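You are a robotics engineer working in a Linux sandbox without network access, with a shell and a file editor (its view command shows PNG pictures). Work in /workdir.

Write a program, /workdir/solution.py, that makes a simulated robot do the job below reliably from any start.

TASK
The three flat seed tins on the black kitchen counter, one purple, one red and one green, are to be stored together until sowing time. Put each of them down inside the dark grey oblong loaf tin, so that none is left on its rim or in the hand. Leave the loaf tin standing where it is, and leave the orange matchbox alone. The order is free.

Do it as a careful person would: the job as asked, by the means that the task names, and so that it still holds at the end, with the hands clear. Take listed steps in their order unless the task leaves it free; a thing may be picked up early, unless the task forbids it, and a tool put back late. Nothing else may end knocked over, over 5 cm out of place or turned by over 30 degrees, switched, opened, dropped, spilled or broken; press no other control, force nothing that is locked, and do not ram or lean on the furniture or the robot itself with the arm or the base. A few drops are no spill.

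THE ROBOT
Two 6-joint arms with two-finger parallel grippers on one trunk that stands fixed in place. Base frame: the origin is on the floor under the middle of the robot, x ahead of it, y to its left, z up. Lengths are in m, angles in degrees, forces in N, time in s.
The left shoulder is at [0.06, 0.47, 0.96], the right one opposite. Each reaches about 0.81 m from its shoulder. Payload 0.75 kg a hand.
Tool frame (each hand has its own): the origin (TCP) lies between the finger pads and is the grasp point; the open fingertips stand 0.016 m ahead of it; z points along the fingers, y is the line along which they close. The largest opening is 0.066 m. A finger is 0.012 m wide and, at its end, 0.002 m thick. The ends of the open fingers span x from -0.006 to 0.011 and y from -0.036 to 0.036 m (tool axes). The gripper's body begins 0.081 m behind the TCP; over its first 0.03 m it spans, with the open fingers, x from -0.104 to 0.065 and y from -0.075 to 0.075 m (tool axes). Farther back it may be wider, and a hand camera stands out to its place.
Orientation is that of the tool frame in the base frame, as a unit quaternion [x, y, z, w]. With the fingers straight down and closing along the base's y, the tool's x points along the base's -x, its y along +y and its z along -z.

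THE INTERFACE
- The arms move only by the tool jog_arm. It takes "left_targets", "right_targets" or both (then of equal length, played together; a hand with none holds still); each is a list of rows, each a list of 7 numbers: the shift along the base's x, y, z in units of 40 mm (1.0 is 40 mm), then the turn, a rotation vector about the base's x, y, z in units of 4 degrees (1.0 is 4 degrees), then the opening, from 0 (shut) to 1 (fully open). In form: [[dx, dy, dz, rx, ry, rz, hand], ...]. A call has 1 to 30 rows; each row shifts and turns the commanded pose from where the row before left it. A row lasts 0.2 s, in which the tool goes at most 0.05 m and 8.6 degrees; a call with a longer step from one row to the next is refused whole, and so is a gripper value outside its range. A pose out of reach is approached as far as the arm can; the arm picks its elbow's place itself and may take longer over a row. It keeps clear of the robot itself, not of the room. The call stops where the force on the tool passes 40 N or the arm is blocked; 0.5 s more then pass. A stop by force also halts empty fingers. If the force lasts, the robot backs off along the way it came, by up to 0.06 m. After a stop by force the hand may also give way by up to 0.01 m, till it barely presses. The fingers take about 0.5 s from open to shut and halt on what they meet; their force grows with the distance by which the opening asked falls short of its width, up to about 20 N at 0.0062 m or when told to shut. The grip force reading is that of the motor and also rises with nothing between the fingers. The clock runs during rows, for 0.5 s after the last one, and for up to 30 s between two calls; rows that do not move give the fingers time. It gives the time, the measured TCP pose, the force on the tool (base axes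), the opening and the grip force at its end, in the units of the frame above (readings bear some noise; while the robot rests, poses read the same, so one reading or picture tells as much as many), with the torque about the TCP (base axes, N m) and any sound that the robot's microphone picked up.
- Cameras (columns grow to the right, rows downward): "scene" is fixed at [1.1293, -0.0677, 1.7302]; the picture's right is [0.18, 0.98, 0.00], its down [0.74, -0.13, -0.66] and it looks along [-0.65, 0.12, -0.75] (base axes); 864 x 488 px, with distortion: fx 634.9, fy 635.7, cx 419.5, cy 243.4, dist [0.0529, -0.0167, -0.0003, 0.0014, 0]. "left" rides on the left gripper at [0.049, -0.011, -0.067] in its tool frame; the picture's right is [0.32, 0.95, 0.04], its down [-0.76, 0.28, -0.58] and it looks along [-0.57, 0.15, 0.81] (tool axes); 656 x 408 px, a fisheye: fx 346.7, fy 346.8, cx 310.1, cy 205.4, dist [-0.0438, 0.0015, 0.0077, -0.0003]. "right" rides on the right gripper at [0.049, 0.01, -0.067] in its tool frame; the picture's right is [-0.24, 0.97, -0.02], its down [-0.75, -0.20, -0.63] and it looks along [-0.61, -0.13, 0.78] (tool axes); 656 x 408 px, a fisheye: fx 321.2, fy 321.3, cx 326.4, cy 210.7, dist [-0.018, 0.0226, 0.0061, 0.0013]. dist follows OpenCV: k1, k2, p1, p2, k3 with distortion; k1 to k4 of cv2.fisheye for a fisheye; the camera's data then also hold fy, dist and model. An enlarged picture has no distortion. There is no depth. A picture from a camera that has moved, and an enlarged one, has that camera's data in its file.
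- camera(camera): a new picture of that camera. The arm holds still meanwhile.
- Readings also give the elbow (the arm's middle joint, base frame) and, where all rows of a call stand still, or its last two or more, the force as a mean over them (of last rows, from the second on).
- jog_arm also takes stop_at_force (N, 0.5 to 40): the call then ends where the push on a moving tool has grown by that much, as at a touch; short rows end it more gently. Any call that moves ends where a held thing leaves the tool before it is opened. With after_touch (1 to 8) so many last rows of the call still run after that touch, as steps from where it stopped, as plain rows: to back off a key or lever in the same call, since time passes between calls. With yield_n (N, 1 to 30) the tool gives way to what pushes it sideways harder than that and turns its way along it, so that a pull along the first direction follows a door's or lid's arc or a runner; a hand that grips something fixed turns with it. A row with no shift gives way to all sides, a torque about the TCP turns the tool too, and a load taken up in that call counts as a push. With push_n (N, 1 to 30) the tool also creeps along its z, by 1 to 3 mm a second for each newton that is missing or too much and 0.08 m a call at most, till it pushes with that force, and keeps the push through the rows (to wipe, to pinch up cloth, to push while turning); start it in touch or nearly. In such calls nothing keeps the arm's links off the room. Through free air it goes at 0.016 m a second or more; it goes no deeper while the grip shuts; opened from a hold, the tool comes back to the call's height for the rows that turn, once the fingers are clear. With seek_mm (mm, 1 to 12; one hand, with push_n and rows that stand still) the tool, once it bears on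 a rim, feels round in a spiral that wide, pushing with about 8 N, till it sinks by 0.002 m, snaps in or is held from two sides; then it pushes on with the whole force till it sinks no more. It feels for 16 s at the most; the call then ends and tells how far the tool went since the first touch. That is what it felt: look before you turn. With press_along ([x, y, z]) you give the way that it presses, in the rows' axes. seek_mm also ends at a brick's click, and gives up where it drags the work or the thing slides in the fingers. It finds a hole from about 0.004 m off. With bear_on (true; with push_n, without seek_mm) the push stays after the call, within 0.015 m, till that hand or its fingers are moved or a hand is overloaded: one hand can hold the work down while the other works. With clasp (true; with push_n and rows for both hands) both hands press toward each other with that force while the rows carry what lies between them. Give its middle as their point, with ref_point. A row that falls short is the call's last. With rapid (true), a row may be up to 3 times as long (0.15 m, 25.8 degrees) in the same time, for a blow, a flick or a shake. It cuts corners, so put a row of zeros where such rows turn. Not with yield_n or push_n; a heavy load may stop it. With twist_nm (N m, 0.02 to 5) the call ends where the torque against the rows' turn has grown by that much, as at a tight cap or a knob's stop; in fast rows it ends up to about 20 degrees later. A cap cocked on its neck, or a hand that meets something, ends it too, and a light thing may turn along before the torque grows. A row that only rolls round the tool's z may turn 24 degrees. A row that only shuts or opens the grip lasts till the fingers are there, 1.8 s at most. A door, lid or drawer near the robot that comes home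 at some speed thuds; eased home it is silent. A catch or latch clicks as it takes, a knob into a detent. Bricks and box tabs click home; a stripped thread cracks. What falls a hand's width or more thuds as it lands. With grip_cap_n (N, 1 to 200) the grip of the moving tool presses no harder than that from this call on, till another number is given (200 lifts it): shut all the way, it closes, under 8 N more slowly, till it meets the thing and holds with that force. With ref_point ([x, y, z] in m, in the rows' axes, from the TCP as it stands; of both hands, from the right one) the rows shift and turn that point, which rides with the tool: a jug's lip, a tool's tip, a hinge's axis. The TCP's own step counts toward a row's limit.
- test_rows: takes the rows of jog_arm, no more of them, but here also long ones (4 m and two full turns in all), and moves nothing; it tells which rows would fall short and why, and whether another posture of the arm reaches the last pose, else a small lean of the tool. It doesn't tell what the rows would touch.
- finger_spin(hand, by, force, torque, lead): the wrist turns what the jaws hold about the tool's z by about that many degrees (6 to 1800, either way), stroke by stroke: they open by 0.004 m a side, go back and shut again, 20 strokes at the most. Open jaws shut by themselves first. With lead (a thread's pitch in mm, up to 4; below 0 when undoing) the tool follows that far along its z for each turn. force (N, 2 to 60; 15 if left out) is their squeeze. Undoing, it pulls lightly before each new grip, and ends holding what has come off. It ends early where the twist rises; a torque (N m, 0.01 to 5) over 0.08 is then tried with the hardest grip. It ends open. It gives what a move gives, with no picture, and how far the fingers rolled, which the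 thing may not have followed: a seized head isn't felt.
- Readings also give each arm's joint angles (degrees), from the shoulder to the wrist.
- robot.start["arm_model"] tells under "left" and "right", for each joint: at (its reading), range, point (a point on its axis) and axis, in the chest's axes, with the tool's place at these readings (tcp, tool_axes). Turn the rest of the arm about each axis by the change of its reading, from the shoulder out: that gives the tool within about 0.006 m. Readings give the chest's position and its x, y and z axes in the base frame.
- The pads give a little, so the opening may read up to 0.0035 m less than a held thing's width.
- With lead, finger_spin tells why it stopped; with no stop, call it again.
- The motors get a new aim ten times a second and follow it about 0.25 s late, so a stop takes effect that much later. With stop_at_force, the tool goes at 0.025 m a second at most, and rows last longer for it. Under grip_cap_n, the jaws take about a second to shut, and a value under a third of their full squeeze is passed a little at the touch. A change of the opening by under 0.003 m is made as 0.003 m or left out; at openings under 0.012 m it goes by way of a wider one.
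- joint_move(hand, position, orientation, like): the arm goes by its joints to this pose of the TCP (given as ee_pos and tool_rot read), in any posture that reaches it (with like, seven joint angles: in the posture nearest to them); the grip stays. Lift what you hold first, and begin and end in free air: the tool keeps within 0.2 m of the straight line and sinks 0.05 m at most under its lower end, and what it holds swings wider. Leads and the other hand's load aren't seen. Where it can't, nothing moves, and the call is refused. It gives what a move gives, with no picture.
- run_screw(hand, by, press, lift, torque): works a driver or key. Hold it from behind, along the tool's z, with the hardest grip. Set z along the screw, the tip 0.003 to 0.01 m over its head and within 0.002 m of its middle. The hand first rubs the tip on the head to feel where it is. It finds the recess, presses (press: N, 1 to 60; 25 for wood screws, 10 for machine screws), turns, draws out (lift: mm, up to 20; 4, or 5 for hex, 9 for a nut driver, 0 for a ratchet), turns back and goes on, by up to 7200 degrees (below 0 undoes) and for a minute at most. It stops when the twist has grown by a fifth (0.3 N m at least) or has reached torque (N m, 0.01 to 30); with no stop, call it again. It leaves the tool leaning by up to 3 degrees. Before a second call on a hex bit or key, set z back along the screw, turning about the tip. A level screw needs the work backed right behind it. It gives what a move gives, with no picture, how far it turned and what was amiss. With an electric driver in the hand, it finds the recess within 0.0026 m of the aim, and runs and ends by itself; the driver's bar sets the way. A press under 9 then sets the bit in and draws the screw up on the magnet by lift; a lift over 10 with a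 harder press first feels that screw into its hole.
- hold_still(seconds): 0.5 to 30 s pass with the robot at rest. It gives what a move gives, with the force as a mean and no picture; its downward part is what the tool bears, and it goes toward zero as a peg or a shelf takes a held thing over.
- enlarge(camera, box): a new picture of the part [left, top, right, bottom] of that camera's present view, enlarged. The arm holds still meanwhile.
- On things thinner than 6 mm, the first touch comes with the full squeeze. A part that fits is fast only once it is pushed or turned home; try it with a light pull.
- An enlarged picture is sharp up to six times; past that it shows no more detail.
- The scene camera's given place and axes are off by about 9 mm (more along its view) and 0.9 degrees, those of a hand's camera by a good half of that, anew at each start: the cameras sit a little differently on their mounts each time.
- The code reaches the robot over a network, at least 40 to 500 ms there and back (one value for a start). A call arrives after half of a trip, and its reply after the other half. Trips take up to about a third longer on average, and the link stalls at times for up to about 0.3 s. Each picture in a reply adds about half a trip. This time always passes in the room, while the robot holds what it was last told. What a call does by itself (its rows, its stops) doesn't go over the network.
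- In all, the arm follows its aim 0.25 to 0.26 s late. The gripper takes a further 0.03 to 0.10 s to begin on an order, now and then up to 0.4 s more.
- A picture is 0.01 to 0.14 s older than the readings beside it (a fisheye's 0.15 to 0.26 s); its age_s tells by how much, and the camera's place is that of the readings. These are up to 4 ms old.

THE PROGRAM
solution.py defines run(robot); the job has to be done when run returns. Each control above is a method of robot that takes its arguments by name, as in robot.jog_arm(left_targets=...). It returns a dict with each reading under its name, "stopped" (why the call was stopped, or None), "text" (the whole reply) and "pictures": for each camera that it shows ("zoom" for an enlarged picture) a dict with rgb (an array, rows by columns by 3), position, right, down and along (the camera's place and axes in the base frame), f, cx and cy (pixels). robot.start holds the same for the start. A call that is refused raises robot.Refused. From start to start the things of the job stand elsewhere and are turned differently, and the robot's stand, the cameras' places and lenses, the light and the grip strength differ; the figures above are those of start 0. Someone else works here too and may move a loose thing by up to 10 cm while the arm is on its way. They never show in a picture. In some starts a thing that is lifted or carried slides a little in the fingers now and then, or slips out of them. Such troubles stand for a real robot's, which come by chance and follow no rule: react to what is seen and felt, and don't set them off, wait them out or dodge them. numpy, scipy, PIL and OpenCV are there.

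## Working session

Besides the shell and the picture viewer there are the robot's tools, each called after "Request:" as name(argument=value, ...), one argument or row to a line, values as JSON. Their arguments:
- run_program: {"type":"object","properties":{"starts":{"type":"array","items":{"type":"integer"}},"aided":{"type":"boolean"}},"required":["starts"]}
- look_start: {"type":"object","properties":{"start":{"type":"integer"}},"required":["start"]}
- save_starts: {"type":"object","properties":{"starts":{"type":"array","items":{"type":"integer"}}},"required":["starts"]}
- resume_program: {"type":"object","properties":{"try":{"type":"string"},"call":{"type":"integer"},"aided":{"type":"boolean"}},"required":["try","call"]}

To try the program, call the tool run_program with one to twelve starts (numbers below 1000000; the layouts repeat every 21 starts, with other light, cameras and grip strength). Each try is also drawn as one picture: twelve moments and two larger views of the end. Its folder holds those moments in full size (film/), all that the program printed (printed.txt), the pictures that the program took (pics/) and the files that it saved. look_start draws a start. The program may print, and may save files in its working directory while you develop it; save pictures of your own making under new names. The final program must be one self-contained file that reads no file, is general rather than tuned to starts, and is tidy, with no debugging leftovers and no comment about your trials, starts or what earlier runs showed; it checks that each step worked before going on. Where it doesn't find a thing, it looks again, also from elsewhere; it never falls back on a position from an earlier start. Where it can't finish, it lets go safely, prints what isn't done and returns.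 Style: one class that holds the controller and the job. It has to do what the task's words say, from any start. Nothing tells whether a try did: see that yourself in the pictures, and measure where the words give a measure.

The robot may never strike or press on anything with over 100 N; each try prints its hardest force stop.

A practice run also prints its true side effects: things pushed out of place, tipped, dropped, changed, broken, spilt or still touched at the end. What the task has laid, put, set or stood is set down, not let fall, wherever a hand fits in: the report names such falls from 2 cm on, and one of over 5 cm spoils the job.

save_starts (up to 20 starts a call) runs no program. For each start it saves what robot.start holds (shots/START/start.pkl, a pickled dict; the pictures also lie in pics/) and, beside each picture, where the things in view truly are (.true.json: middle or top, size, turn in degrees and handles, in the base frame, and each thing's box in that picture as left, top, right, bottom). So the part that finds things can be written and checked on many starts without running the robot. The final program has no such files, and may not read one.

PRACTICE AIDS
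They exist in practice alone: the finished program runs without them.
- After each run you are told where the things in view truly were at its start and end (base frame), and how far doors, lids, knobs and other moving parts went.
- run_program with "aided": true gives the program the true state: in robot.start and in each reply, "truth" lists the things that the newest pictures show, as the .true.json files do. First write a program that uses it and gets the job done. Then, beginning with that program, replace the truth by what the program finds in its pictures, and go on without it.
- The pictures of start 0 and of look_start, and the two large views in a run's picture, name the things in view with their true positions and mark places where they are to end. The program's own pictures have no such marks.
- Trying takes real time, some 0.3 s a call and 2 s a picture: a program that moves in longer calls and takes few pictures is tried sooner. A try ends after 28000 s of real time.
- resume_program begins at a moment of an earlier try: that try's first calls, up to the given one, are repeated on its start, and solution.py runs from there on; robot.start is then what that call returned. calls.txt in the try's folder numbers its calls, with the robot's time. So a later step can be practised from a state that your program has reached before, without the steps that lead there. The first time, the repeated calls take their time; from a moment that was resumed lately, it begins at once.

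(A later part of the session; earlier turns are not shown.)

```bash
cd /workdir && cat src/p3_belief.py src/p4_motion.py
```

```text
class SeedTinJob:
    """Looks, plans and moves the arms until all three seed tins lie in the loaf tin."""

    def __init__(self, robot):
        self.robot = robot
        means, deviations = map(np.concatenate, zip(*UNKNOWNS.values()))
        self.belief = SimpleNamespace(mean=means, cov=np.diag(deviations ** 2))
        self.holder = {}        # for each tin that is found: "counter", "loaf" or a hand
        self.loaf_found = False
        self.matchbox = None    # its outline on the counter
        self.glimpses = {}      # where the scene camera last showed each tin's colour
        self.lost_at = {}       # where each tin was when it was lost from sight
        self.firm_ground = []   # poses at which tins have lain on the counter
        self.reading = robot.start
        self.joints = {hand: inverse(hand, self.read_pose(hand)) for hand in HANDS}
        self.command = dict(self.joints)
        self.heading = {hand: np.zeros(6) for hand in HANDS}
        self.friction = {hand: JOINT_FRICTION.copy() for hand in HANDS}
        self.extra_sag = {hand: np.zeros(6) for hand in HANDS}
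        self.opening = {hand: FULL_GAP for hand in HANDS}
        self.parked = set()
        pictures = robot.start["pictures"]
        self.mount = {hand: inv(self.read_pose(hand)) @ given_pose(pictures[hand]) for hand in HANDS}
        self.finger_fields = {hand: [edge_field(pictures[hand])] for hand in HANDS}

    # ------------------------------------------------------------ what is believed

    def read_pose(self, hand):
        return make_pose(Rotation.from_quat(self.reading[f"{hand}_tool_rot"]).as_matrix(),
                         self.reading[f"{hand}_ee_pos"])

    def gap(self, hand):
        return self.reading[f"{hand}_finger_gap"]

    def value(self, name, state=None):
        return (self.belief.mean if state is None else state)[..., SLOT[name]]

    def size(self, thing, state=None):
        width, ratio, height = np.moveaxis(self.value(f"{thing} size", state), -1, 0)
        return np.stack([width, width * ratio, height], -1)

    def rim_level(self):
        return self.value("counter")[0] + self.size("loaf")[2]

    def arm_errors(self, hand, state=None):
        """An arm's joint zeros and gains, and the error poses at its base and at its tool."""
        zeros, gains, base, tool, play = (self.value((hand, part), state)
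                                          for part in ("zeros", "gains", "base", "tool", "play"))
        return zeros, gains, shift(base), shift(tool) @ nudge(play)

    def tool_at(self, hand, joints, state=None):
        """Where the tool truly is when the joints read so."""
        zeros, gains, base, tool = self.arm_errors(hand, state)
        return base @ forward(hand, joints + zeros + gains * (joints - JOINT_MIDDLE)) @ tool

    def joints_for(self, hand, pose):
        """What the joints have to read for the tool to be truly at a pose."""
        zeros, gains, base, tool = self.arm_errors(hand)
        return (inverse(hand, inv(base) @ pose @ inv(tool)) - zeros + gains * JOINT_MIDDLE) / (1 + gains)

    def reachable(self, hand, pose, reach=FULL_REACH):
        _, _, base, tool = self.arm_errors(hand)
        return base @ lean_to_reach(hand, inv(base) @ pose @ inv(tool), reach) @ tool

    def pose(self, thing, state=None, holder=None):
        """The pose of a hand, a tin, the loaf tin's foot, or the level of flat tins on the counter."""
        if thing in HANDS:
            return self.tool_at(thing, self.joints[thing], state)
        level = self.value("counter", state) * UP
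        if thing == "counter":
            return shift(level + self.size("tin", state) * UP / 2)
        own = self.value(thing, state)
        if thing == "loaf":
            return shift(level + own * [1, 1, 0]) @ turn("z", own[..., 2])
        return (self.pose(holder or self.holder[thing], state) @ shift(own[..., :3])
                @ turn("z", own[..., 3]) @ turn("x", own[..., 4]) @ turn("y", own[..., 5]))

    def eye(self, view, state=None):
        if view.camera in HANDS:
            error = self.value((view.camera, "mount"), state)
            return self.tool_at(view.camera, view.joints, state) @ self.mount[view.camera] @ nudge(error)
        place = shift(view.picture["position"])
        return place @ nudge(self.value("scene", state)) @ inv(place) @ given_pose(view.picture)

    def hand_over(self, name, holder, pose, spread, swing):
        """From now on a tin goes with this holder; it is about at this pose."""
        local = inv(self.pose(holder)) @ pose
        angles = [np.arctan2(-local[0, 1], local[1, 1]), np.arcsin(np.clip(local[2, 1], -1, 1)),
                  np.arctan2(-local[2, 0], local[2, 2])]
        self.holder[name] = holder
        self.belief = restarted(self.belief, name, np.r_[origin(local), angles],
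                                np.r_[np.ones(3) * spread, np.ones(3) * swing])

    def is_inside(self, name):
        if name not in self.holder or not self.loaf_found:
            return False
        local, size = inv(self.pose("loaf")) @ self.pose(name), self.size("loaf")
        corners = transform(local, tin_points(self.size("tin")))
        return outside_rim(corners, size).max() < RIM_HALF and local[2, 3] < size[2] - 8 * MM

    # ------------------------------------------------------------ looking

    def take_view(self, camera, zoom_on=None):
        """A new picture, made ready for measuring; the scene's may be enlarged round a point."""
        if zoom_on is None:
            picture = self.robot.camera(camera=camera)["pictures"][camera]
        else:
            whole = self.robot.start["pictures"][camera]
            point = transform(inv(self.eye(SimpleNamespace(camera=camera, picture=whole))), zoom_on[None])[0]
            last = np.subtract(whole["rgb"].shape[1::-1], 1)
            half = np.minimum(np.array([0.3, 0.17]) * whole["f"] / point[2], last / 2)
            middle = np.clip(project(whole, point), half, last - half)
            box = [int(edge) for edge in np.r_[middle - half, middle + half]]
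            picture = self.robot.enlarge(camera=camera, box=box)["pictures"]["zoom"]
        view = SimpleNamespace(camera=camera, picture=picture, rgb=white_balanced(picture),
                               shade=np.log(picture["rgb"].mean(2, dtype=np.float32) + 8),
                               coarse=camera == "scene" and zoom_on is None)
        view.colours = {name: colour_patches(view.rgb, name) for name in TINS + ("orange",)}
        if camera in HANDS:
            view.joints = self.joints[camera] = inverse(camera, given_pose(picture) @ inv(self.mount[camera]))
            if camera in self.finger_fields and self.opening[camera] == FULL_GAP:
                self.calibrate_mount(view)
        return view

    def pixels(self, view, pose, points):
        return project(view.picture, transform(inv(self.eye(view)) @ pose, points))

    def hidden(self, view, thing):
        """A mask of the picture's border and of whatever may be in front of a thing."""
        mask = np.pad(np.zeros(np.subtract(view.shade.shape, 2), np.uint8), 1, constant_values=1)
        for hand in HANDS if view.camera == "scene" else [view.camera]:
            for finger in finger_corners(self.gap(hand))[..., :3, :]:
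                for near, far in zip(finger, finger[1:]):
                    paint_hull(mask, self.pixels(view, self.pose(hand), np.linspace(near, far, 6)))
            if view.camera == "scene":
                body = lattice([-0.07, -0.06, -0.25], [0.04, 0.06, -0.07], (2, 2, 2))
                paint_hull(mask, self.pixels(view, self.pose(hand), body))
        top = self.pose(thing)[2, 3] + 5 * MM if thing in self.holder else self.rim_level()
        for name in self.holder:
            if self.pose(name)[2, 3] > top:
                paint_hull(mask, self.pixels(view, self.pose(name), tin_surface(self.size("tin"))))
        if thing != "loaf" and self.holder.get(thing) not in HANDS:
            rim = rim_line(self.size("loaf") + np.array([[2.4], [-2.4]]) * [RIM_HALF, RIM_HALF, 0])
            cv2.fillPoly(mask, np.round(self.pixels(view, self.pose("loaf"), rim)).astype(np.int32), 1)
        return cv2.dilate(mask, np.ones((7, 7) if view.coarse else (11, 11)))

    def calibrate_mount(self, view):
        """Finds how a hand's camera truly sits, from where it sees the edges of the fingers."""
        hand, picture = view.camera, view.picture
        self.finger_fields[hand].append(edge_field(picture))
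        field = np.mean(self.finger_fields[hand], 0)
        points, directions = finger_edges(self.gap(hand))

        def pixels(error, places=points):
            return project(picture, transform(inv(self.mount[hand] @ nudge(error)), places))

        normals = unit(pixels(np.zeros(6), points + 1e-4 * directions) - pixels(np.zeros(6)))[:, ::-1] * [1, -1]
        blurred, bound = cv2.GaussianBlur(field, (0, 0), 2.5), np.r_[[18 * MM] * 3, 0, 0, 0]
        error, _ = search(lambda rows: -edge_strength(blurred, pixels(rows), normals).mean(1), -bound, bound, 12000)
        for reach in (8, 4, 3):
            steps = np.arange(-reach, reach, 0.2)
            lines = pixels(error)[:, None] + steps[:, None] * normals[:, None]
            strength = ndimage.gaussian_filter1d(edge_strength(field, lines, normals[:, None]), 4, axis=1)
            found, clear = lines[np.arange(len(lines)), strength.argmax(1)], strength.max(1) > 0.15
            fit = updated(self.belief, lambda state: clear * (
                (pixels(self.value((hand, "mount"), state)) - found) * normals).sum(-1) / 1.5)
            error = self.value((hand, "mount"), fit.mean)
        if np.mean(clear & (abs(fit.misses) < 1)) > 0.5:
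            self.belief = fit
            del self.finger_fields[hand]

    def fit_rim(self, view, belief):
        """The belief with the rim fitted to the picture, and the share of the rim that supports it."""

        def rim(state):
            return transform(inv(self.eye(view, state)) @ self.pose("loaf", state),
                             rim_line(self.size("loaf", state)))

        points = rim(belief.mean)
        along = unit(np.roll(points, -1, 0) - np.roll(points, 1, 0))
        across, sideways = unit(np.cross(along, self.eye(view)[2, :3])), unit(np.cross(along, points))
        facing, pixels = (across * sideways).sum(1), project(view.picture, points)
        shown = (sample(self.hidden(view, "loaf"), pixels) == 0) & (abs(facing) > 0.35)
        shown &= np.ptp(sample(view.rgb, pixels), axis=1) < 0.12
        if shown.sum() < 24:
            return NO_FIT
        root = np.linalg.cholesky(belief.cov)
        slopes = ((rim(belief.mean + 1e-4 * root.T) - points) * sideways).sum(-1)[:, shown] / facing[shown] / 1e-4
        points, along, across = points[shown], along[shown], across[shown]
        _, spread, modes = np.linalg.svd(slopes, full_matrices=False)
        modes, step = spread[:8, None] * modes[:8], 0.3 * MM
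        half = int(min(3.5 * norm(modes, axis=0).max() + 9 * MM, 0.09) / step)
        steps, each = np.arange(-half, half + 1) * step, np.arange(len(points))
        ridge = ridge_profiles(view, points, along, across, steps)
        blurred = ndimage.gaussian_filter1d(ridge, 3, axis=1)

        def cost(rows):
            cells = np.clip(np.round(rows @ modes / step).astype(int) + half, 0, 2 * half)
            return 0.003 * (rows ** 2).sum(1) - blurred[each, cells].mean(1)

        offsets = search(cost, [-3.5] * 8, [3.5] * 8, 12000)[0] @ modes
        ridge = ridge * (abs(steps - offsets[:, None]) < 2.5 * MM)
        clear = ridge.max(1) > 0.2
        planes = unit(np.cross(along, points + steps[ridge.argmax(1), None] * across))
        noise = np.hypot(1.5 * MM, 1.5 * norm(points, axis=1) / view.picture["f"])
        fit = updated(belief, lambda state: clear * (rim(state)[..., shown, :] * planes).sum(-1) / noise)
        fit.support = np.mean(clear & (abs(fit.misses) < 0.7)) * (fit.surprise < 35)
        return fit

    def see_loaf(self, view):
        """Measures the loaf tin; the scene camera also looks for it elsewhere. Tells whether it was seen."""
        fit = NO_FIT
        if self.loaf_found:
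            fit = self.fit_rim(view, loosened(self.belief, "loaf", [0.3 * MM, 0.3 * MM, 0.1 * DEG]))
        if (view.camera == "scene" or not self.loaf_found) and fit.support < 0.9:
            place = find_rim(view, self.eye(view), self.rim_level(), self.size("loaf"))
            place[2] += np.pi * np.round((self.value("loaf")[2] - place[2]) / np.pi)
            anew = self.fit_rim(view, restarted(self.belief, "loaf", place, [0.02, 0.02, 3 * DEG]))
            if anew.support > fit.support + 0.08:
                fit = anew
        if fit.support < 0.62:
            return False
        self.belief, self.loaf_found = fit, True
        return True

    def patches(self, view, colour):
        """The patches of a colour round the loaf tin, with their outlines and areas if on the counter."""
        found = []
        for hull in view.colours[colour][1]:
            ground = on_level(self.eye(view), rays_of(view.picture, hull), self.pose("counter")[2, 3])
            middle, area = ground.mean(0), cv2.contourArea(ground[:, :2].astype(np.float32))
            if norm(middle - origin(self.pose("loaf"))) < 0.55 and middle[0] > 0.2 and 0.0003 < area < 0.03:
                found.append(SimpleNamespace(hull=hull, ground=ground, middle=middle, area=area))
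        return found

    def outline(self, view, name, hull, middle):
        """The rays to those parts of a tin's outline that lie near a hull and that nothing hides."""
        spacing = 3.4 * MM * view.picture["f"] / norm(middle - origin(self.eye(view)))
        pixels = sharp_outline(view.rgb, view.colours[name][0], hull, spacing)
        if len(pixels):
            pixels = pixels[sample(self.hidden(view, name), pixels) == 0]
        return rays_of(view.picture, pixels)

    def outlines(self, view, name):
        """The outlines of the largest patches that may be this tin."""
        if self.holder.get(name) in HANDS:
            return [self.outline(view, name, hull, origin(self.pose(name))) for hull in view.colours[name][1][:2]]
        return [self.outline(view, name, patch.hull, patch.middle) for patch in self.patches(view, name)[:4]]

    def fit_tin(self, view, name, rays, belief, holder, needed, weight):
        """The belief with a tin fitted to an outline. Its support is the weighted number of rays
        that agree, or 0 if their share is less than needed."""
        far = norm(origin(self.eye(view)) - origin(self.pose(name, belief.mean, holder)))
        noise = np.hypot(0.7 * MM / far, 1.6 / view.picture["f"])
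        fit = updated(belief, lambda state: miss_angles(
            inv(self.pose(name, state, holder)) @ self.eye(view, state), rays, self.size("tin", state)) / noise)
        share = np.mean(1 / (1 + fit.misses ** 4)) - np.mean(fit.misses > 3) - 0.004 * fit.surprise
        fit.support = (share > needed) * weight * (share * len(rays) - 0.4 * fit.surprise)
        return fit

    def track_tin(self, view, name, outlines):
        """The best fit of a tin at or near its believed place. Below the rim, the loaf tin's wall
        hides too much of a held tin to tell whether it has slid."""
        holder, pose = self.holder[name], self.pose(name)
        expected = hull_of(self.pixels(view, pose, tin_surface(self.size("tin"))))
        outlines = [rays for rays in outlines + [self.outline(view, name, expected, origin(pose))] if len(rays) >= 20]
        guesses = [AT_REST]
        if holder == "loaf":
            guesses.append(NUDGED)
        if holder == view.camera and pose[2, 3] > self.rim_level() - 0.012:
            guesses.append(SLID)
        return best_of(self.fit_tin(view, name, rays, loosened(self.belief, name, guess["drift"]), holder, 0.63,
                                    guess["weight"]) for guess, rays in product(guesses, outlines))

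    def seek_tin(self, view, name, outlines, lies):
        """The best fit of a tin wherever an outline shows it, if it lies in one of these ways."""
        fewest, needed = (45, 0.75) if name in self.holder or not view.coarse else (30, 0.6)
        fits = []
        for rays, (rise, *tilt), yaw in product(outlines, lies["ways"], np.arange(4) * np.pi / 4):
            if len(rays) >= fewest:
                spot = on_level(self.eye(view), rays.mean(0)[None], self.pose("counter")[2, 3] + rise)[0]
                anew = restarted(self.belief, name, [*spot[:2], rise, yaw, *tilt], lies["deviation"])
                fits.append(self.fit_tin(view, name, rays, anew, "counter", needed, 0.85))
        return best_of(fit for fit in fits if -0.01 < self.value(name, fit.mean)[2] < 0.1)

    def see_tin(self, view, name):
        """Measures a tin where it is believed to be, unless the picture rather shows it elsewhere.
        Tells whether it was seen."""
        holder, outlines = self.holder.get(name), self.outlines(view, name)
        fit = kept = self.track_tin(view, name, outlines) if holder else NO_FIT
        if holder == "counter" or holder not in HANDS and fit is NO_FIT:
            rivals = [rays for rays in outlines if 0.85 * len(rays) > kept.support]
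            fit = best_of([kept, self.seek_tin(view, name, rivals, FLAT)])
            if fit is NO_FIT and not view.coarse:
                fit = self.seek_tin(view, name, outlines, ANYHOW)
        if fit is NO_FIT:
            return False
        self.belief = fit
        if fit is not kept:
            self.holder[name] = "counter"
            if len(fit.misses) < 55:
                self.belief = loosened(fit, name, [8 * MM, 8 * MM, 0, 15 * DEG, 0, 0])
            if outside_rim(origin(inv(self.pose("loaf")) @ self.pose(name)), self.size("loaf")) < -0.02:
                self.hand_over(name, "loaf", self.pose(name), 5 * MM, 8 * DEG)
            elif abs(self.value(name)[2]) < 2 * MM:
                self.firm_ground.append(self.pose(name))
        return True

    def see_matchbox(self, view):
        """Keeps the outline of the most vivid orange patch that is about as large as a matchbox."""
        boxes = [patch for patch in self.patches(view, "orange") if 0.002 < patch.area < 0.014]
        if boxes:
            self.matchbox = max(boxes, key=lambda box: np.ptp(sample(view.rgb, box.hull.mean(0)[None]))).ground

    def look(self, camera, zoom_on=None):
        """Takes a picture and brings the belief up to date. Gives the things that it shows."""
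        view, seen = self.take_view(camera, zoom_on), set()
        if camera == "scene" and self.see_loaf(view):
            seen.add("loaf")
        nearest_first = sorted(self.holder, key=lambda name: norm(origin(self.pose(name)) - origin(self.eye(view))))
        seen.update([name for name in nearest_first if self.see_tin(view, name)])
        if camera != "scene" and self.see_loaf(view):
            seen.add("loaf")
        seen.update([name for name in TINS if name not in self.holder and self.see_tin(view, name)])
        if view.coarse:
            self.see_matchbox(view)
            self.glimpses = {name: [patch.middle for patch in self.patches(view, name) if patch.area < 0.009]
                             for name in TINS}
        return seen

    # ------------------------------------------------------------ moving

    def take_reading(self, hand, reply):
        """Notes where an arm has got to."""
        self.reading = reply
        joints = inverse(hand, self.read_pose(hand))
        keep = 0.95 * np.exp(-norm(joints - self.joints[hand]) / 0.7)
        drift = UNKNOWNS[hand, "play"][1] * np.sqrt(1 - keep ** 2)
        self.belief = loosened(self.belief, (hand, "play"), drift, keep)
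        self.joints[hand] = joints

    def lead(self, hand, joints):
        """How far the commands have to be ahead of the joints, against weight and friction."""
        return sag(joints) + self.extra_sag[hand] + self.friction[hand] * self.heading[hand]

    def send(self, hand, commands):
        """Plays joint commands as rows of jog_arm. Tells whether they all ran."""
        rows, before = [], self.command[hand]
        for command in commands:
            for count in range(1, 200):
                poses = forward(hand, np.linspace(before, command, count + 1))
                steps = np.array([np.r_[(origin(b) - origin(a)) / 0.04, turn_between(a, b) / (4 * DEG)]
                                  for a, b in zip(poses, poses[1:])])
                if norm(steps[:, :3], axis=1).max() < 1.15 and norm(steps[:, 3:], axis=1).max() < 2.1:
                    break
            rows += [step + [float(self.opening[hand] / FULL_GAP)] for step in steps.tolist()]
            before = command
        self.parked.discard(hand)
        for first in range(0, len(rows), 30):
            self.take_reading(hand, self.robot.jog_arm(**{f"{hand}_targets": rows[first:first + 30]}))
            if self.reading["stopped"] or "out of reach" in self.reading["text"]:
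                self.take_command(hand, self.joints[hand] + sag(self.joints[hand]))
                return False
        self.command[hand] = before
        return True

    def take_command(self, hand, joints):
        """Commands a pose outright, so that later rows start from a known command."""
        self.command[hand] = np.clip(joints, *JOINT_STOPS)
        self.heading[hand] = np.zeros(6)
        pose = forward(hand, self.command[hand])
        try:
            self.take_reading(hand, self.robot.joint_move(
                hand=hand, position=origin(pose).tolist(),
                orientation=Rotation.from_matrix(pose[:3, :3]).as_quat().tolist()))
        except self.robot.Refused:
            self.command[hand] = self.joints[hand]

    def trace(self, hand, poses, pace):
        """Takes the tool through poses on straight lines, pace metres a row. Tells whether it ran through."""
        path = [self.joints[hand]]
        for pose in poses:
            start, goal = origin(self.tool_at(hand, path[-1])), self.joints_for(hand, self.reachable(hand, pose))
            if abs(goal[5] - path[-1][5]) > 340 * DEG:
                goal[5] = path[-1][5]
            count = 2 + int(max(norm(origin(pose) - start) / pace, abs(goal - path[-1]).max() / (6 * DEG)))
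            shares = (1 - np.cos(np.linspace(0, np.pi, count + 1)[1:, None])) / 2
            sweep = path[-1] + shares * (goal - path[-1])
            line = make_pose(self.tool_at(hand, sweep)[:, :3, :3], start + shares * (origin(pose) - start))
            change = self.joints_for(hand, self.reachable(hand, line)) - sweep
            path += list(sweep + (change + np.pi) % (2 * np.pi) - np.pi)
        commands = []
        for index, joints in enumerate(path):
            ahead = path[min(index + 2, len(path) - 1)] - joints
            self.heading[hand] = np.where(abs(ahead) > 0.08 * DEG, np.sign(ahead), self.heading[hand])
            commands.append(joints + self.lead(hand, joints))
        if not self.send(hand, np.clip(commands, *JOINT_STOPS)):
            return False
        unexpected = self.command[hand] - self.joints[hand] - self.lead(hand, self.joints[hand])
        unexpected = np.clip(unexpected, -0.6 * DEG, 0.6 * DEG)
        self.extra_sag[hand] = np.clip(self.extra_sag[hand] + 0.4 * unexpected, -DEG, DEG)
        self.friction[hand] = np.clip(self.friction[hand] + 0.12 * unexpected * self.heading[hand],
                                      0.5 * JOINT_FRICTION, 1.8 * JOINT_FRICTION)
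        return True

    def move(self, hand, pose, pace=0.025):
        """Moves to a pose. Joint friction alone can stop a stretched arm by force, so such an arm
        goes on for as long as it gains ground and keeps its load. Tells whether it got there."""
        ways = []
        while not self.trace(hand, [pose], pace):
            now = self.pose(hand)
            ways.append(norm(origin(now) - origin(pose)) + 0.1 * norm(turn_between(now, pose)))
            stuck = len(ways) > 3 and ways[-1] > ways[-4] - 3 * MM
            dropped = self.opening[hand] == 0 and not self.holds(hand)
            if stuck or dropped or self.joints[hand][2] > STRETCHED:
                return False
        return True

    def set_fingers(self, hand, gap, rows=3):
        self.opening[hand] = min(gap, FULL_GAP)
        return self.send(hand, [self.command[hand]] * rows)

    def travel_height(self, hand):
        return self.rim_level() + (0.075 if self.holds(hand) else 0.05)

    def raised(self, hand, pose, by=None):
        """A pose lifted (to the travelling height, if not told), leaning rather than stretching the arm."""
        by = max(self.travel_height(hand) - pose[2, 3], 0) if by is None else by
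        reach = (UPPER_ARM + FOREARM) * np.cos(max(self.joints_for(hand, pose)[2], 0) / 2)
        return self.reachable(hand, shift(by * UP) @ pose, np.clip(reach, EASY_REACH, FULL_REACH))

    def lift(self, hand):
        pose = self.pose(hand)
        return pose[2, 3] > self.travel_height(hand) - 8 * MM or self.move(hand, self.raised(hand, pose), 0.012)

    def travel(self, hand, pose):
        """Goes up and over everything on the counter to above a pose. Tells whether it got there."""
        return self.lift(hand) and self.move(hand, self.raised(hand, pose))

    def park(self, hand):
        if hand not in self.parked and self.travel(hand, shift(SHOULDER[hand] + PARKED) @ turn("y", np.pi)):
            self.parked.add(hand)
```

```bash
cd /workdir && cat src/p5_plan.py
```

```text
    # ------------------------------------------------------------ planning (costs are in mm of fall)

    def terrain(self, without=None):
        """A function that gives the height of what lies under points, widened by a margin in mm."""
        loaf, size, level = self.pose("loaf"), self.size("loaf"), self.value("counter")[0]
        corner, cells = origin(loaf) * [1, 1, 0] - [0.4, 0.5, 0], (801, 1001)
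        ground = lattice(corner, corner + [0.8, 1.0, 0], cells + (1,))
        out = outside_rim(transform(inv(loaf), ground), size)
        wall = np.interp(out, [-WALL_INSET, -RIM_HALF], [LOAF_FLOOR, size[2]])
        heights = level + wall * (out < RIM_HALF)
        for name, holder in self.holder.items():
            if name != without and holder not in HANDS:
                near = norm(ground - origin(self.pose(name)) * [1, 1, 0], axis=1) < 0.06
                heights[near] = np.maximum(heights[near], box_top(self.pose(name), self.size("tin"), ground[near]))
        maps = {0: heights.reshape(cells[::-1]).astype(np.float32)}
        if self.matchbox is not None:
            box = np.zeros_like(maps[0])
            paint_hull(box, (self.matchbox - corner)[:, :2] / MM, float(level + 0.035))
            maps[0] = np.maximum(maps[0], box)

        def height(points, margin=0):
            if margin not in maps:
                maps[margin] = cv2.dilate(maps[0], cv2.getStructuringElement(cv2.MORPH_ELLIPSE, (2 * margin + 1,) * 2))
            column, row = (np.clip(((points[..., k] - corner[k]) / MM + 0.5).astype(int), 0, cells[k] - 1)
                           for k in (0, 1))
            return maps[margin][row, column]

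        return height

    @staticmethod
    def overlap(height, pose, points, margin):
        """How far points at a pose would have to rise to be clear of the terrain."""
        placed = transform(pose, points)
        return (height(placed, margin) - placed[..., 2]).max(-1)

    def gripper(self, hand, gap):
        """The gripper's points, with some air under all but the fingertips."""
        points = gripper_points(gap, origin(self.mount[hand] @ nudge(self.value((hand, "mount")))))
        return points + np.interp(points[:, 2:], [-0.06, 0.01], [3 * MM, 0]) * UP

    def strain(self, hand, pose):
        """The cost of a pose for being near or beyond the ends of the joints' travel."""
        joints = self.joints_for(hand, pose)
        excess = abs(joints - np.clip(joints, *JOINT_COMFORT)) / DEG
        stretch = np.clip(1 - joints[..., 2] / (45 * DEG), 0, 0.6)
        return (0.5 * excess + 0.3 * excess ** 2).sum(-1) + 4 * stretch

    def plan_view(self, hand, point):
        """A pose above everything from which the hand's camera looks steeply down on a point."""
        aim = unit(np.array([0.0, -0.12, 1.0]))

        def poses(rows):
            yaw, pitch, roll, side, far = rows.T
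            axes = turn("z", yaw) @ turn("y", np.pi + pitch) @ turn("x", roll)
            sight = far[..., None] * unit(aim + side[..., None] * [1, 0, 0])
            return shift(point) @ axes @ shift(-origin(self.mount[hand] @ shift(sight)))

        def cost(rows):
            tool = poses(rows)
            slant = np.arccos(unit(origin(tool @ self.mount[hand]) - point)[:, 2])
            way = abs(self.joints_for(hand, tool) - self.joints[hand]).max(1)
            low = np.maximum(self.travel_height(hand) - tool[:, 2, 3], 0)
            return (3 * self.strain(hand, tool) + 5 * low / MM + 40 * slant ** 2 + 2 * way
                    + 20 * rows[:, 3] ** 2 + 60 * rows[:, 4] + 5 * (rows[:, 1:3] ** 2).sum(1))

        return poses(search(cost, [-np.pi, -0.6, -0.6, -0.5, 0.18], [np.pi, 0.6, 0.6, 0.5, 0.4], 2000)[0])

    def plan_set_down(self, hand, held, height, near=None):
        """The tool pose at which a tin (at held in the tool frame) rests in the loaf tin, and its cost.
        Low, flat places are cheap, and so are those that leave floor for a second tin at the near end."""
        loaf, size, tin_size = self.pose("loaf"), self.size("loaf"), self.size("tin")
        gripper, tin = self.gripper(hand, abs(held[1, :3]).round() @ tin_size + 5 * MM), tin_points(tin_size)
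        floor, hauls = loaf[2, 3] + LOAF_FLOOR, np.array([self.haul(name) for name in self.holder])
        first_of_two = "loaf" not in self.holder.values() and np.sum(hauls < FLOOR_REACH) > 1

        def poses(rows):
            x, y, yaw, pitch, roll = rows.T
            tool = (loaf @ shift(np.stack([x, y, 0 * x], -1)) @ turn("z", yaw) @ turn("x", roll)
                    @ turn("y", np.pi + pitch) @ shift(-origin(held)))
            by_tin = self.overlap(height, tool @ held, tin, 1)
            rise = np.maximum(by_tin, self.overlap(height, tool, gripper, 3))
            return shift(rise[..., None] * UP) @ tool

        def cost(rows):
            tool = poses(rows)
            placed = tool @ held
            corners = transform(inv(loaf) @ placed, tin)
            support = height(origin(placed)[:, None] + lattice([-0.006] * 3, [0.006] * 3, (2, 2, 1))).min(1)
            fall, pile = (placed[:, 2, 3] - tin_size[2] / 2 - support) / MM, (support - floor) / tin_size[2]
            beyond = outside_rim(corners, size).max(1) + RIM_HALF + 6 * MM
            room = (corners[..., 1] * np.sign(loaf[0, 1])).min(1) + size[1] / 2 - RIM_HALF - WALL_INSET
            cramped = np.interp(room - tin_size[1], [0.01, 0.025, 0.05], [1, 0.3, 0])
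            return (self.strain(hand, tool) + 0.5 * fall + 0.2 * np.maximum(fall - 11, 0) ** 2 + 4 * pile + 5 * pile ** 2
                    + 10 * np.maximum(beyond, 0) / MM + 25 * (1 - abs(placed[:, 2, 2]))
                    + 3 * (1 + tool[:, 2, 2]) - 30 * abs(rows[:, 1]) + 14 * first_of_two * cramped)

        bound = np.array([0.025, size[1] / 2 - 0.04, np.pi, 0.9, 0.7])
        if near is None:
            row, total = search(cost, -bound, bound)
        else:
            bound = np.array([0.008, 0.01, 0.1, 0.1, 0.1])
            row, total = search(lambda rows: cost(rows) + 2 * norm((rows - near.row) / bound, axis=1),
                                near.row - bound, near.row + bound, 1200)
        return SimpleNamespace(pose=poses(row), cost=total, row=row)

    @staticmethod
    def grip_frame(tin, side):
        """Tool axes at a tin's middle: closing across its width (its thickness if it is on edge), pointing down."""
        closing = np.where(abs(tin[..., 2, :1]) < 0.7, tin[..., :3, 0], tin[..., :3, 2]) * np.sign(side)[..., None]
        down = unit(closing * closing[..., 2:] - UP)
        return make_pose(np.stack([np.cross(closing, down), closing, down], -1), origin(tin))

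    def grip_width(self, tin):
        return self.size("tin")[0 if abs(tin[2, 0]) < 0.7 else 2]

    def grips(self, hand, tin, width, rows, height, onward):
        """Tool poses and costs of grips on a tin; rows: side, pitch, roll, twist, offset from its middle."""
        side, pitch, roll, twist, offset = rows.T
        tool = (self.grip_frame(tin, side) @ shift(offset[..., None] * [1, 0, 0]) @ turn("z", twist)
                @ turn("x", roll) @ turn("y", pitch) @ shift(-PINCH))
        gap = min(width + 0.02, FULL_GAP)
        rise = np.maximum(self.overlap(height, tool, self.gripper(hand, gap), 3) + 1.5 * MM, 0)
        tool = shift(rise[..., None] * UP) @ tool
        high = (rise + gap / 2 * abs(np.sin(roll))) / MM
        room = (gap - width / np.cos(twist) - 0.012 * abs(np.tan(twist)) - 0.012 * abs(roll)) / MM
        return tool, (self.strain(hand, tool) + np.interp(pitch, PITCHES, onward[hand]) + 0.5 * high + 0.6 * high ** 2
                      + 60 * twist ** 2 + 2 * np.maximum(min(7, (gap - width) / MM) - room, 0) ** 2
                      + 5 * pitch ** 2 + 0.05 * (offset / MM) ** 2)

    def set_down_costs(self, hand, height):
        """What the set-down costs for each pitch of the grip."""
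        grips = shift(PINCH) @ turn("y", -PITCHES) @ turn("z", np.pi / 2)
        return np.array([self.plan_set_down(hand, held, height).cost for held in grips])

    def plan_grip(self, hand, name, height, onward):
        """The best grip on a tin, as the tool's pose in the tin's frame, and its cost."""
        tin = self.pose(name)
        width = self.grip_width(tin)
        row, cost = search(lambda rows: self.grips(hand, tin, width, rows, height, onward)[1],
                           [-1, PITCHES[0], -0.15, -0.25, -0.012], [1, PITCHES[-1], 0.15, 0.25, 0.012])
        return SimpleNamespace(step=self.carry, hand=hand, cost=cost, row=row,
                               path=inv(tin) @ self.grips(hand, tin, width, row[None], height, onward)[0])

    def pushes(self, tin, rows):
        """The poses of a tin and of the tool through straight pushes (by step and row), and the risk of
        slipping off; rows: which side, place along it, the push's slant and length, the tool's three turns."""
        side, place, slant, length, yaw, pitch, roll = rows.T
        size, face = self.size("tin"), turn("z", side * np.pi / 2)
        depth, half, _ = abs(size / 2 @ face[:, :3, :3]).T
        axes = inv(make_pose(tin[:3, :3], 0) @ face) @ turn("z", yaw) @ turn("y", np.pi + pitch) @ turn("x", roll)
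        tip, root = (transform(axes, finger_corners(PUSHING_GAP)[:, k, [0, 3]].reshape(-1, 3)) for k in (0, 1))
        rise = 4 * MM - size[2] / 2 - tip[..., 2].min(1)
        shares = (0.25 * size[2] - rise[:, None] - tip[..., 2]) / np.maximum((root - tip)[..., 2], 9 * MM)
        edges = tip + (root - tip) * np.maximum(shares, 0)[..., None]
        start = np.c_[depth - edges[..., 0].min(1), place * half - edges[..., 1].mean(1), rise]
        way, moved, risk = -turn("z", slant)[:, :3, 0], [shift(0 * start)], 0
        places = start + np.linspace(0, length, 13)[..., None] * way
        for at in places[1:]:
            back = moved[-1][:, :3, :3]
            local, heading = (edges + (at - origin(moved[-1]))[:, None]) @ back, (way[:, None] @ back)[:, 0]
            finger = local[np.arange(len(rows)), local[..., 0].argmin(1)] * [1, 1, 0]
            advance = np.maximum(depth - finger[:, 0], 0) / np.maximum(-heading[:, 0], 0.3)
            shove = (advance * (abs(finger[:, 1]) < half - TIN_EDGE))[:, None] * heading * [1, SIDEWAYS_DRAG, 0]
            arm = finger - shove
            swing = np.cross(arm, shove)[:, 2] / (FRICTION_RADIUS ** 2 + (arm ** 2).sum(1))
            step = shift(finger) @ turn("z", swing) @ shift(-arm)
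            moved.append(moved[-1] @ step)
            risk += np.maximum(abs(finger[:, 1]) / half - 0.55, 0)
        tools = tin @ face @ shift(np.r_[[start - 8 * MM * way], places[::3]]) @ axes
        return tin @ face @ np.array(moved[::3]) @ inv(face), tools, risk

    def plan_push(self, hand, taker, name, height, onward):
        """The tool's poses (in the tin's frame) that push a tin to where the hand taker grips it easily."""
        tin, size = self.pose(name), self.size("tin")
        gripper, outline = self.gripper(hand, PUSHING_GAP), tin_points(size)[1::2]
        whole, to_loaf = self.terrain(), inv(self.pose("loaf"))
        ground = np.concatenate([*transform(to_loaf @ [tin, *self.firm_ground], outline), rim_line(self.size("loaf"))])

        def cost(rows):
            tins, tools, risk = self.pushes(tin, rows[:, :7])
            grip = np.pad(rows[:, 7:], ((0, 0), (0, 3)))
            nearly, fully = (self.grips(taker, end, size[0], grip, height, onward)[1] for end in tins[-2:])
            hits = [self.overlap(whole, tools[0], gripper, 3), *self.overlap(height, tools[1::2], gripper, 5),
                    self.overlap(height, tins[2], outline, 0), self.overlap(height, tins[4], outline, 12)]
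            spin = np.ptp(self.joints_for(hand, tools[::5])[..., 5], axis=0)
            end = origin(to_loaf @ tins[-1])
            unknown = norm(end - np.clip(end, ground.min(0), ground.max(0)), axis=1)
            return (10 + 30 * np.log1p((0.3 * nearly + 0.7 * fully) / 30) + self.strain(hand, tools[::5]).sum(0)
                    + np.dot([20, 20, 20, 20, 1, 1], np.maximum(np.add(hits, 2 * MM), 0)) / MM
                    + 100 * (spin > np.pi) + unknown / MM
                    + 6 * risk + 40 * rows[:, 3] + 6 * (rows[:, [2, 5, 6]] ** 2).sum(1))

        low, high = [-0.9, -0.65, 0.015, -np.pi, -0.9, -0.6, -1, -0.6], [0.9, 0.65, 0.15, np.pi, 0.9, 0.6, 1, 0.6]
        bests = [search(cost, [side, *low], [side, *high], 7000) for side in range(4)]
        row, total = min(bests, key=lambda best: best[1])
        return SimpleNamespace(step=self.push, hand=hand, cost=total, row=row,
                               path=inv(tin) @ self.pushes(tin, row[None, :7])[1][:, 0])

    def plan_step(self, name):
        """The best thing to do with a tin: to carry it with either hand, or to push it to a better place first."""
        height, tin = self.terrain(without=name), self.pose(name)
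        costs = np.array([self.set_down_costs(hand, height) for hand in HANDS])
        onward = dict(zip(HANDS, costs - costs.min()))
        plans = [self.plan_grip(hand, name, height, onward) for hand in HANDS]
        if min(plan.cost for plan in plans) > 20 and tin[2, 3] < self.pose("counter")[2, 3] + 6 * MM:
            plans += [self.plan_push(hand, taker, name, height, onward) for taker in HANDS
                      for hand in {taker, self.nearest_hand(origin(tin))} if onward[taker].min() < 40]
        return min(plans, key=lambda plan: plan.cost)
```

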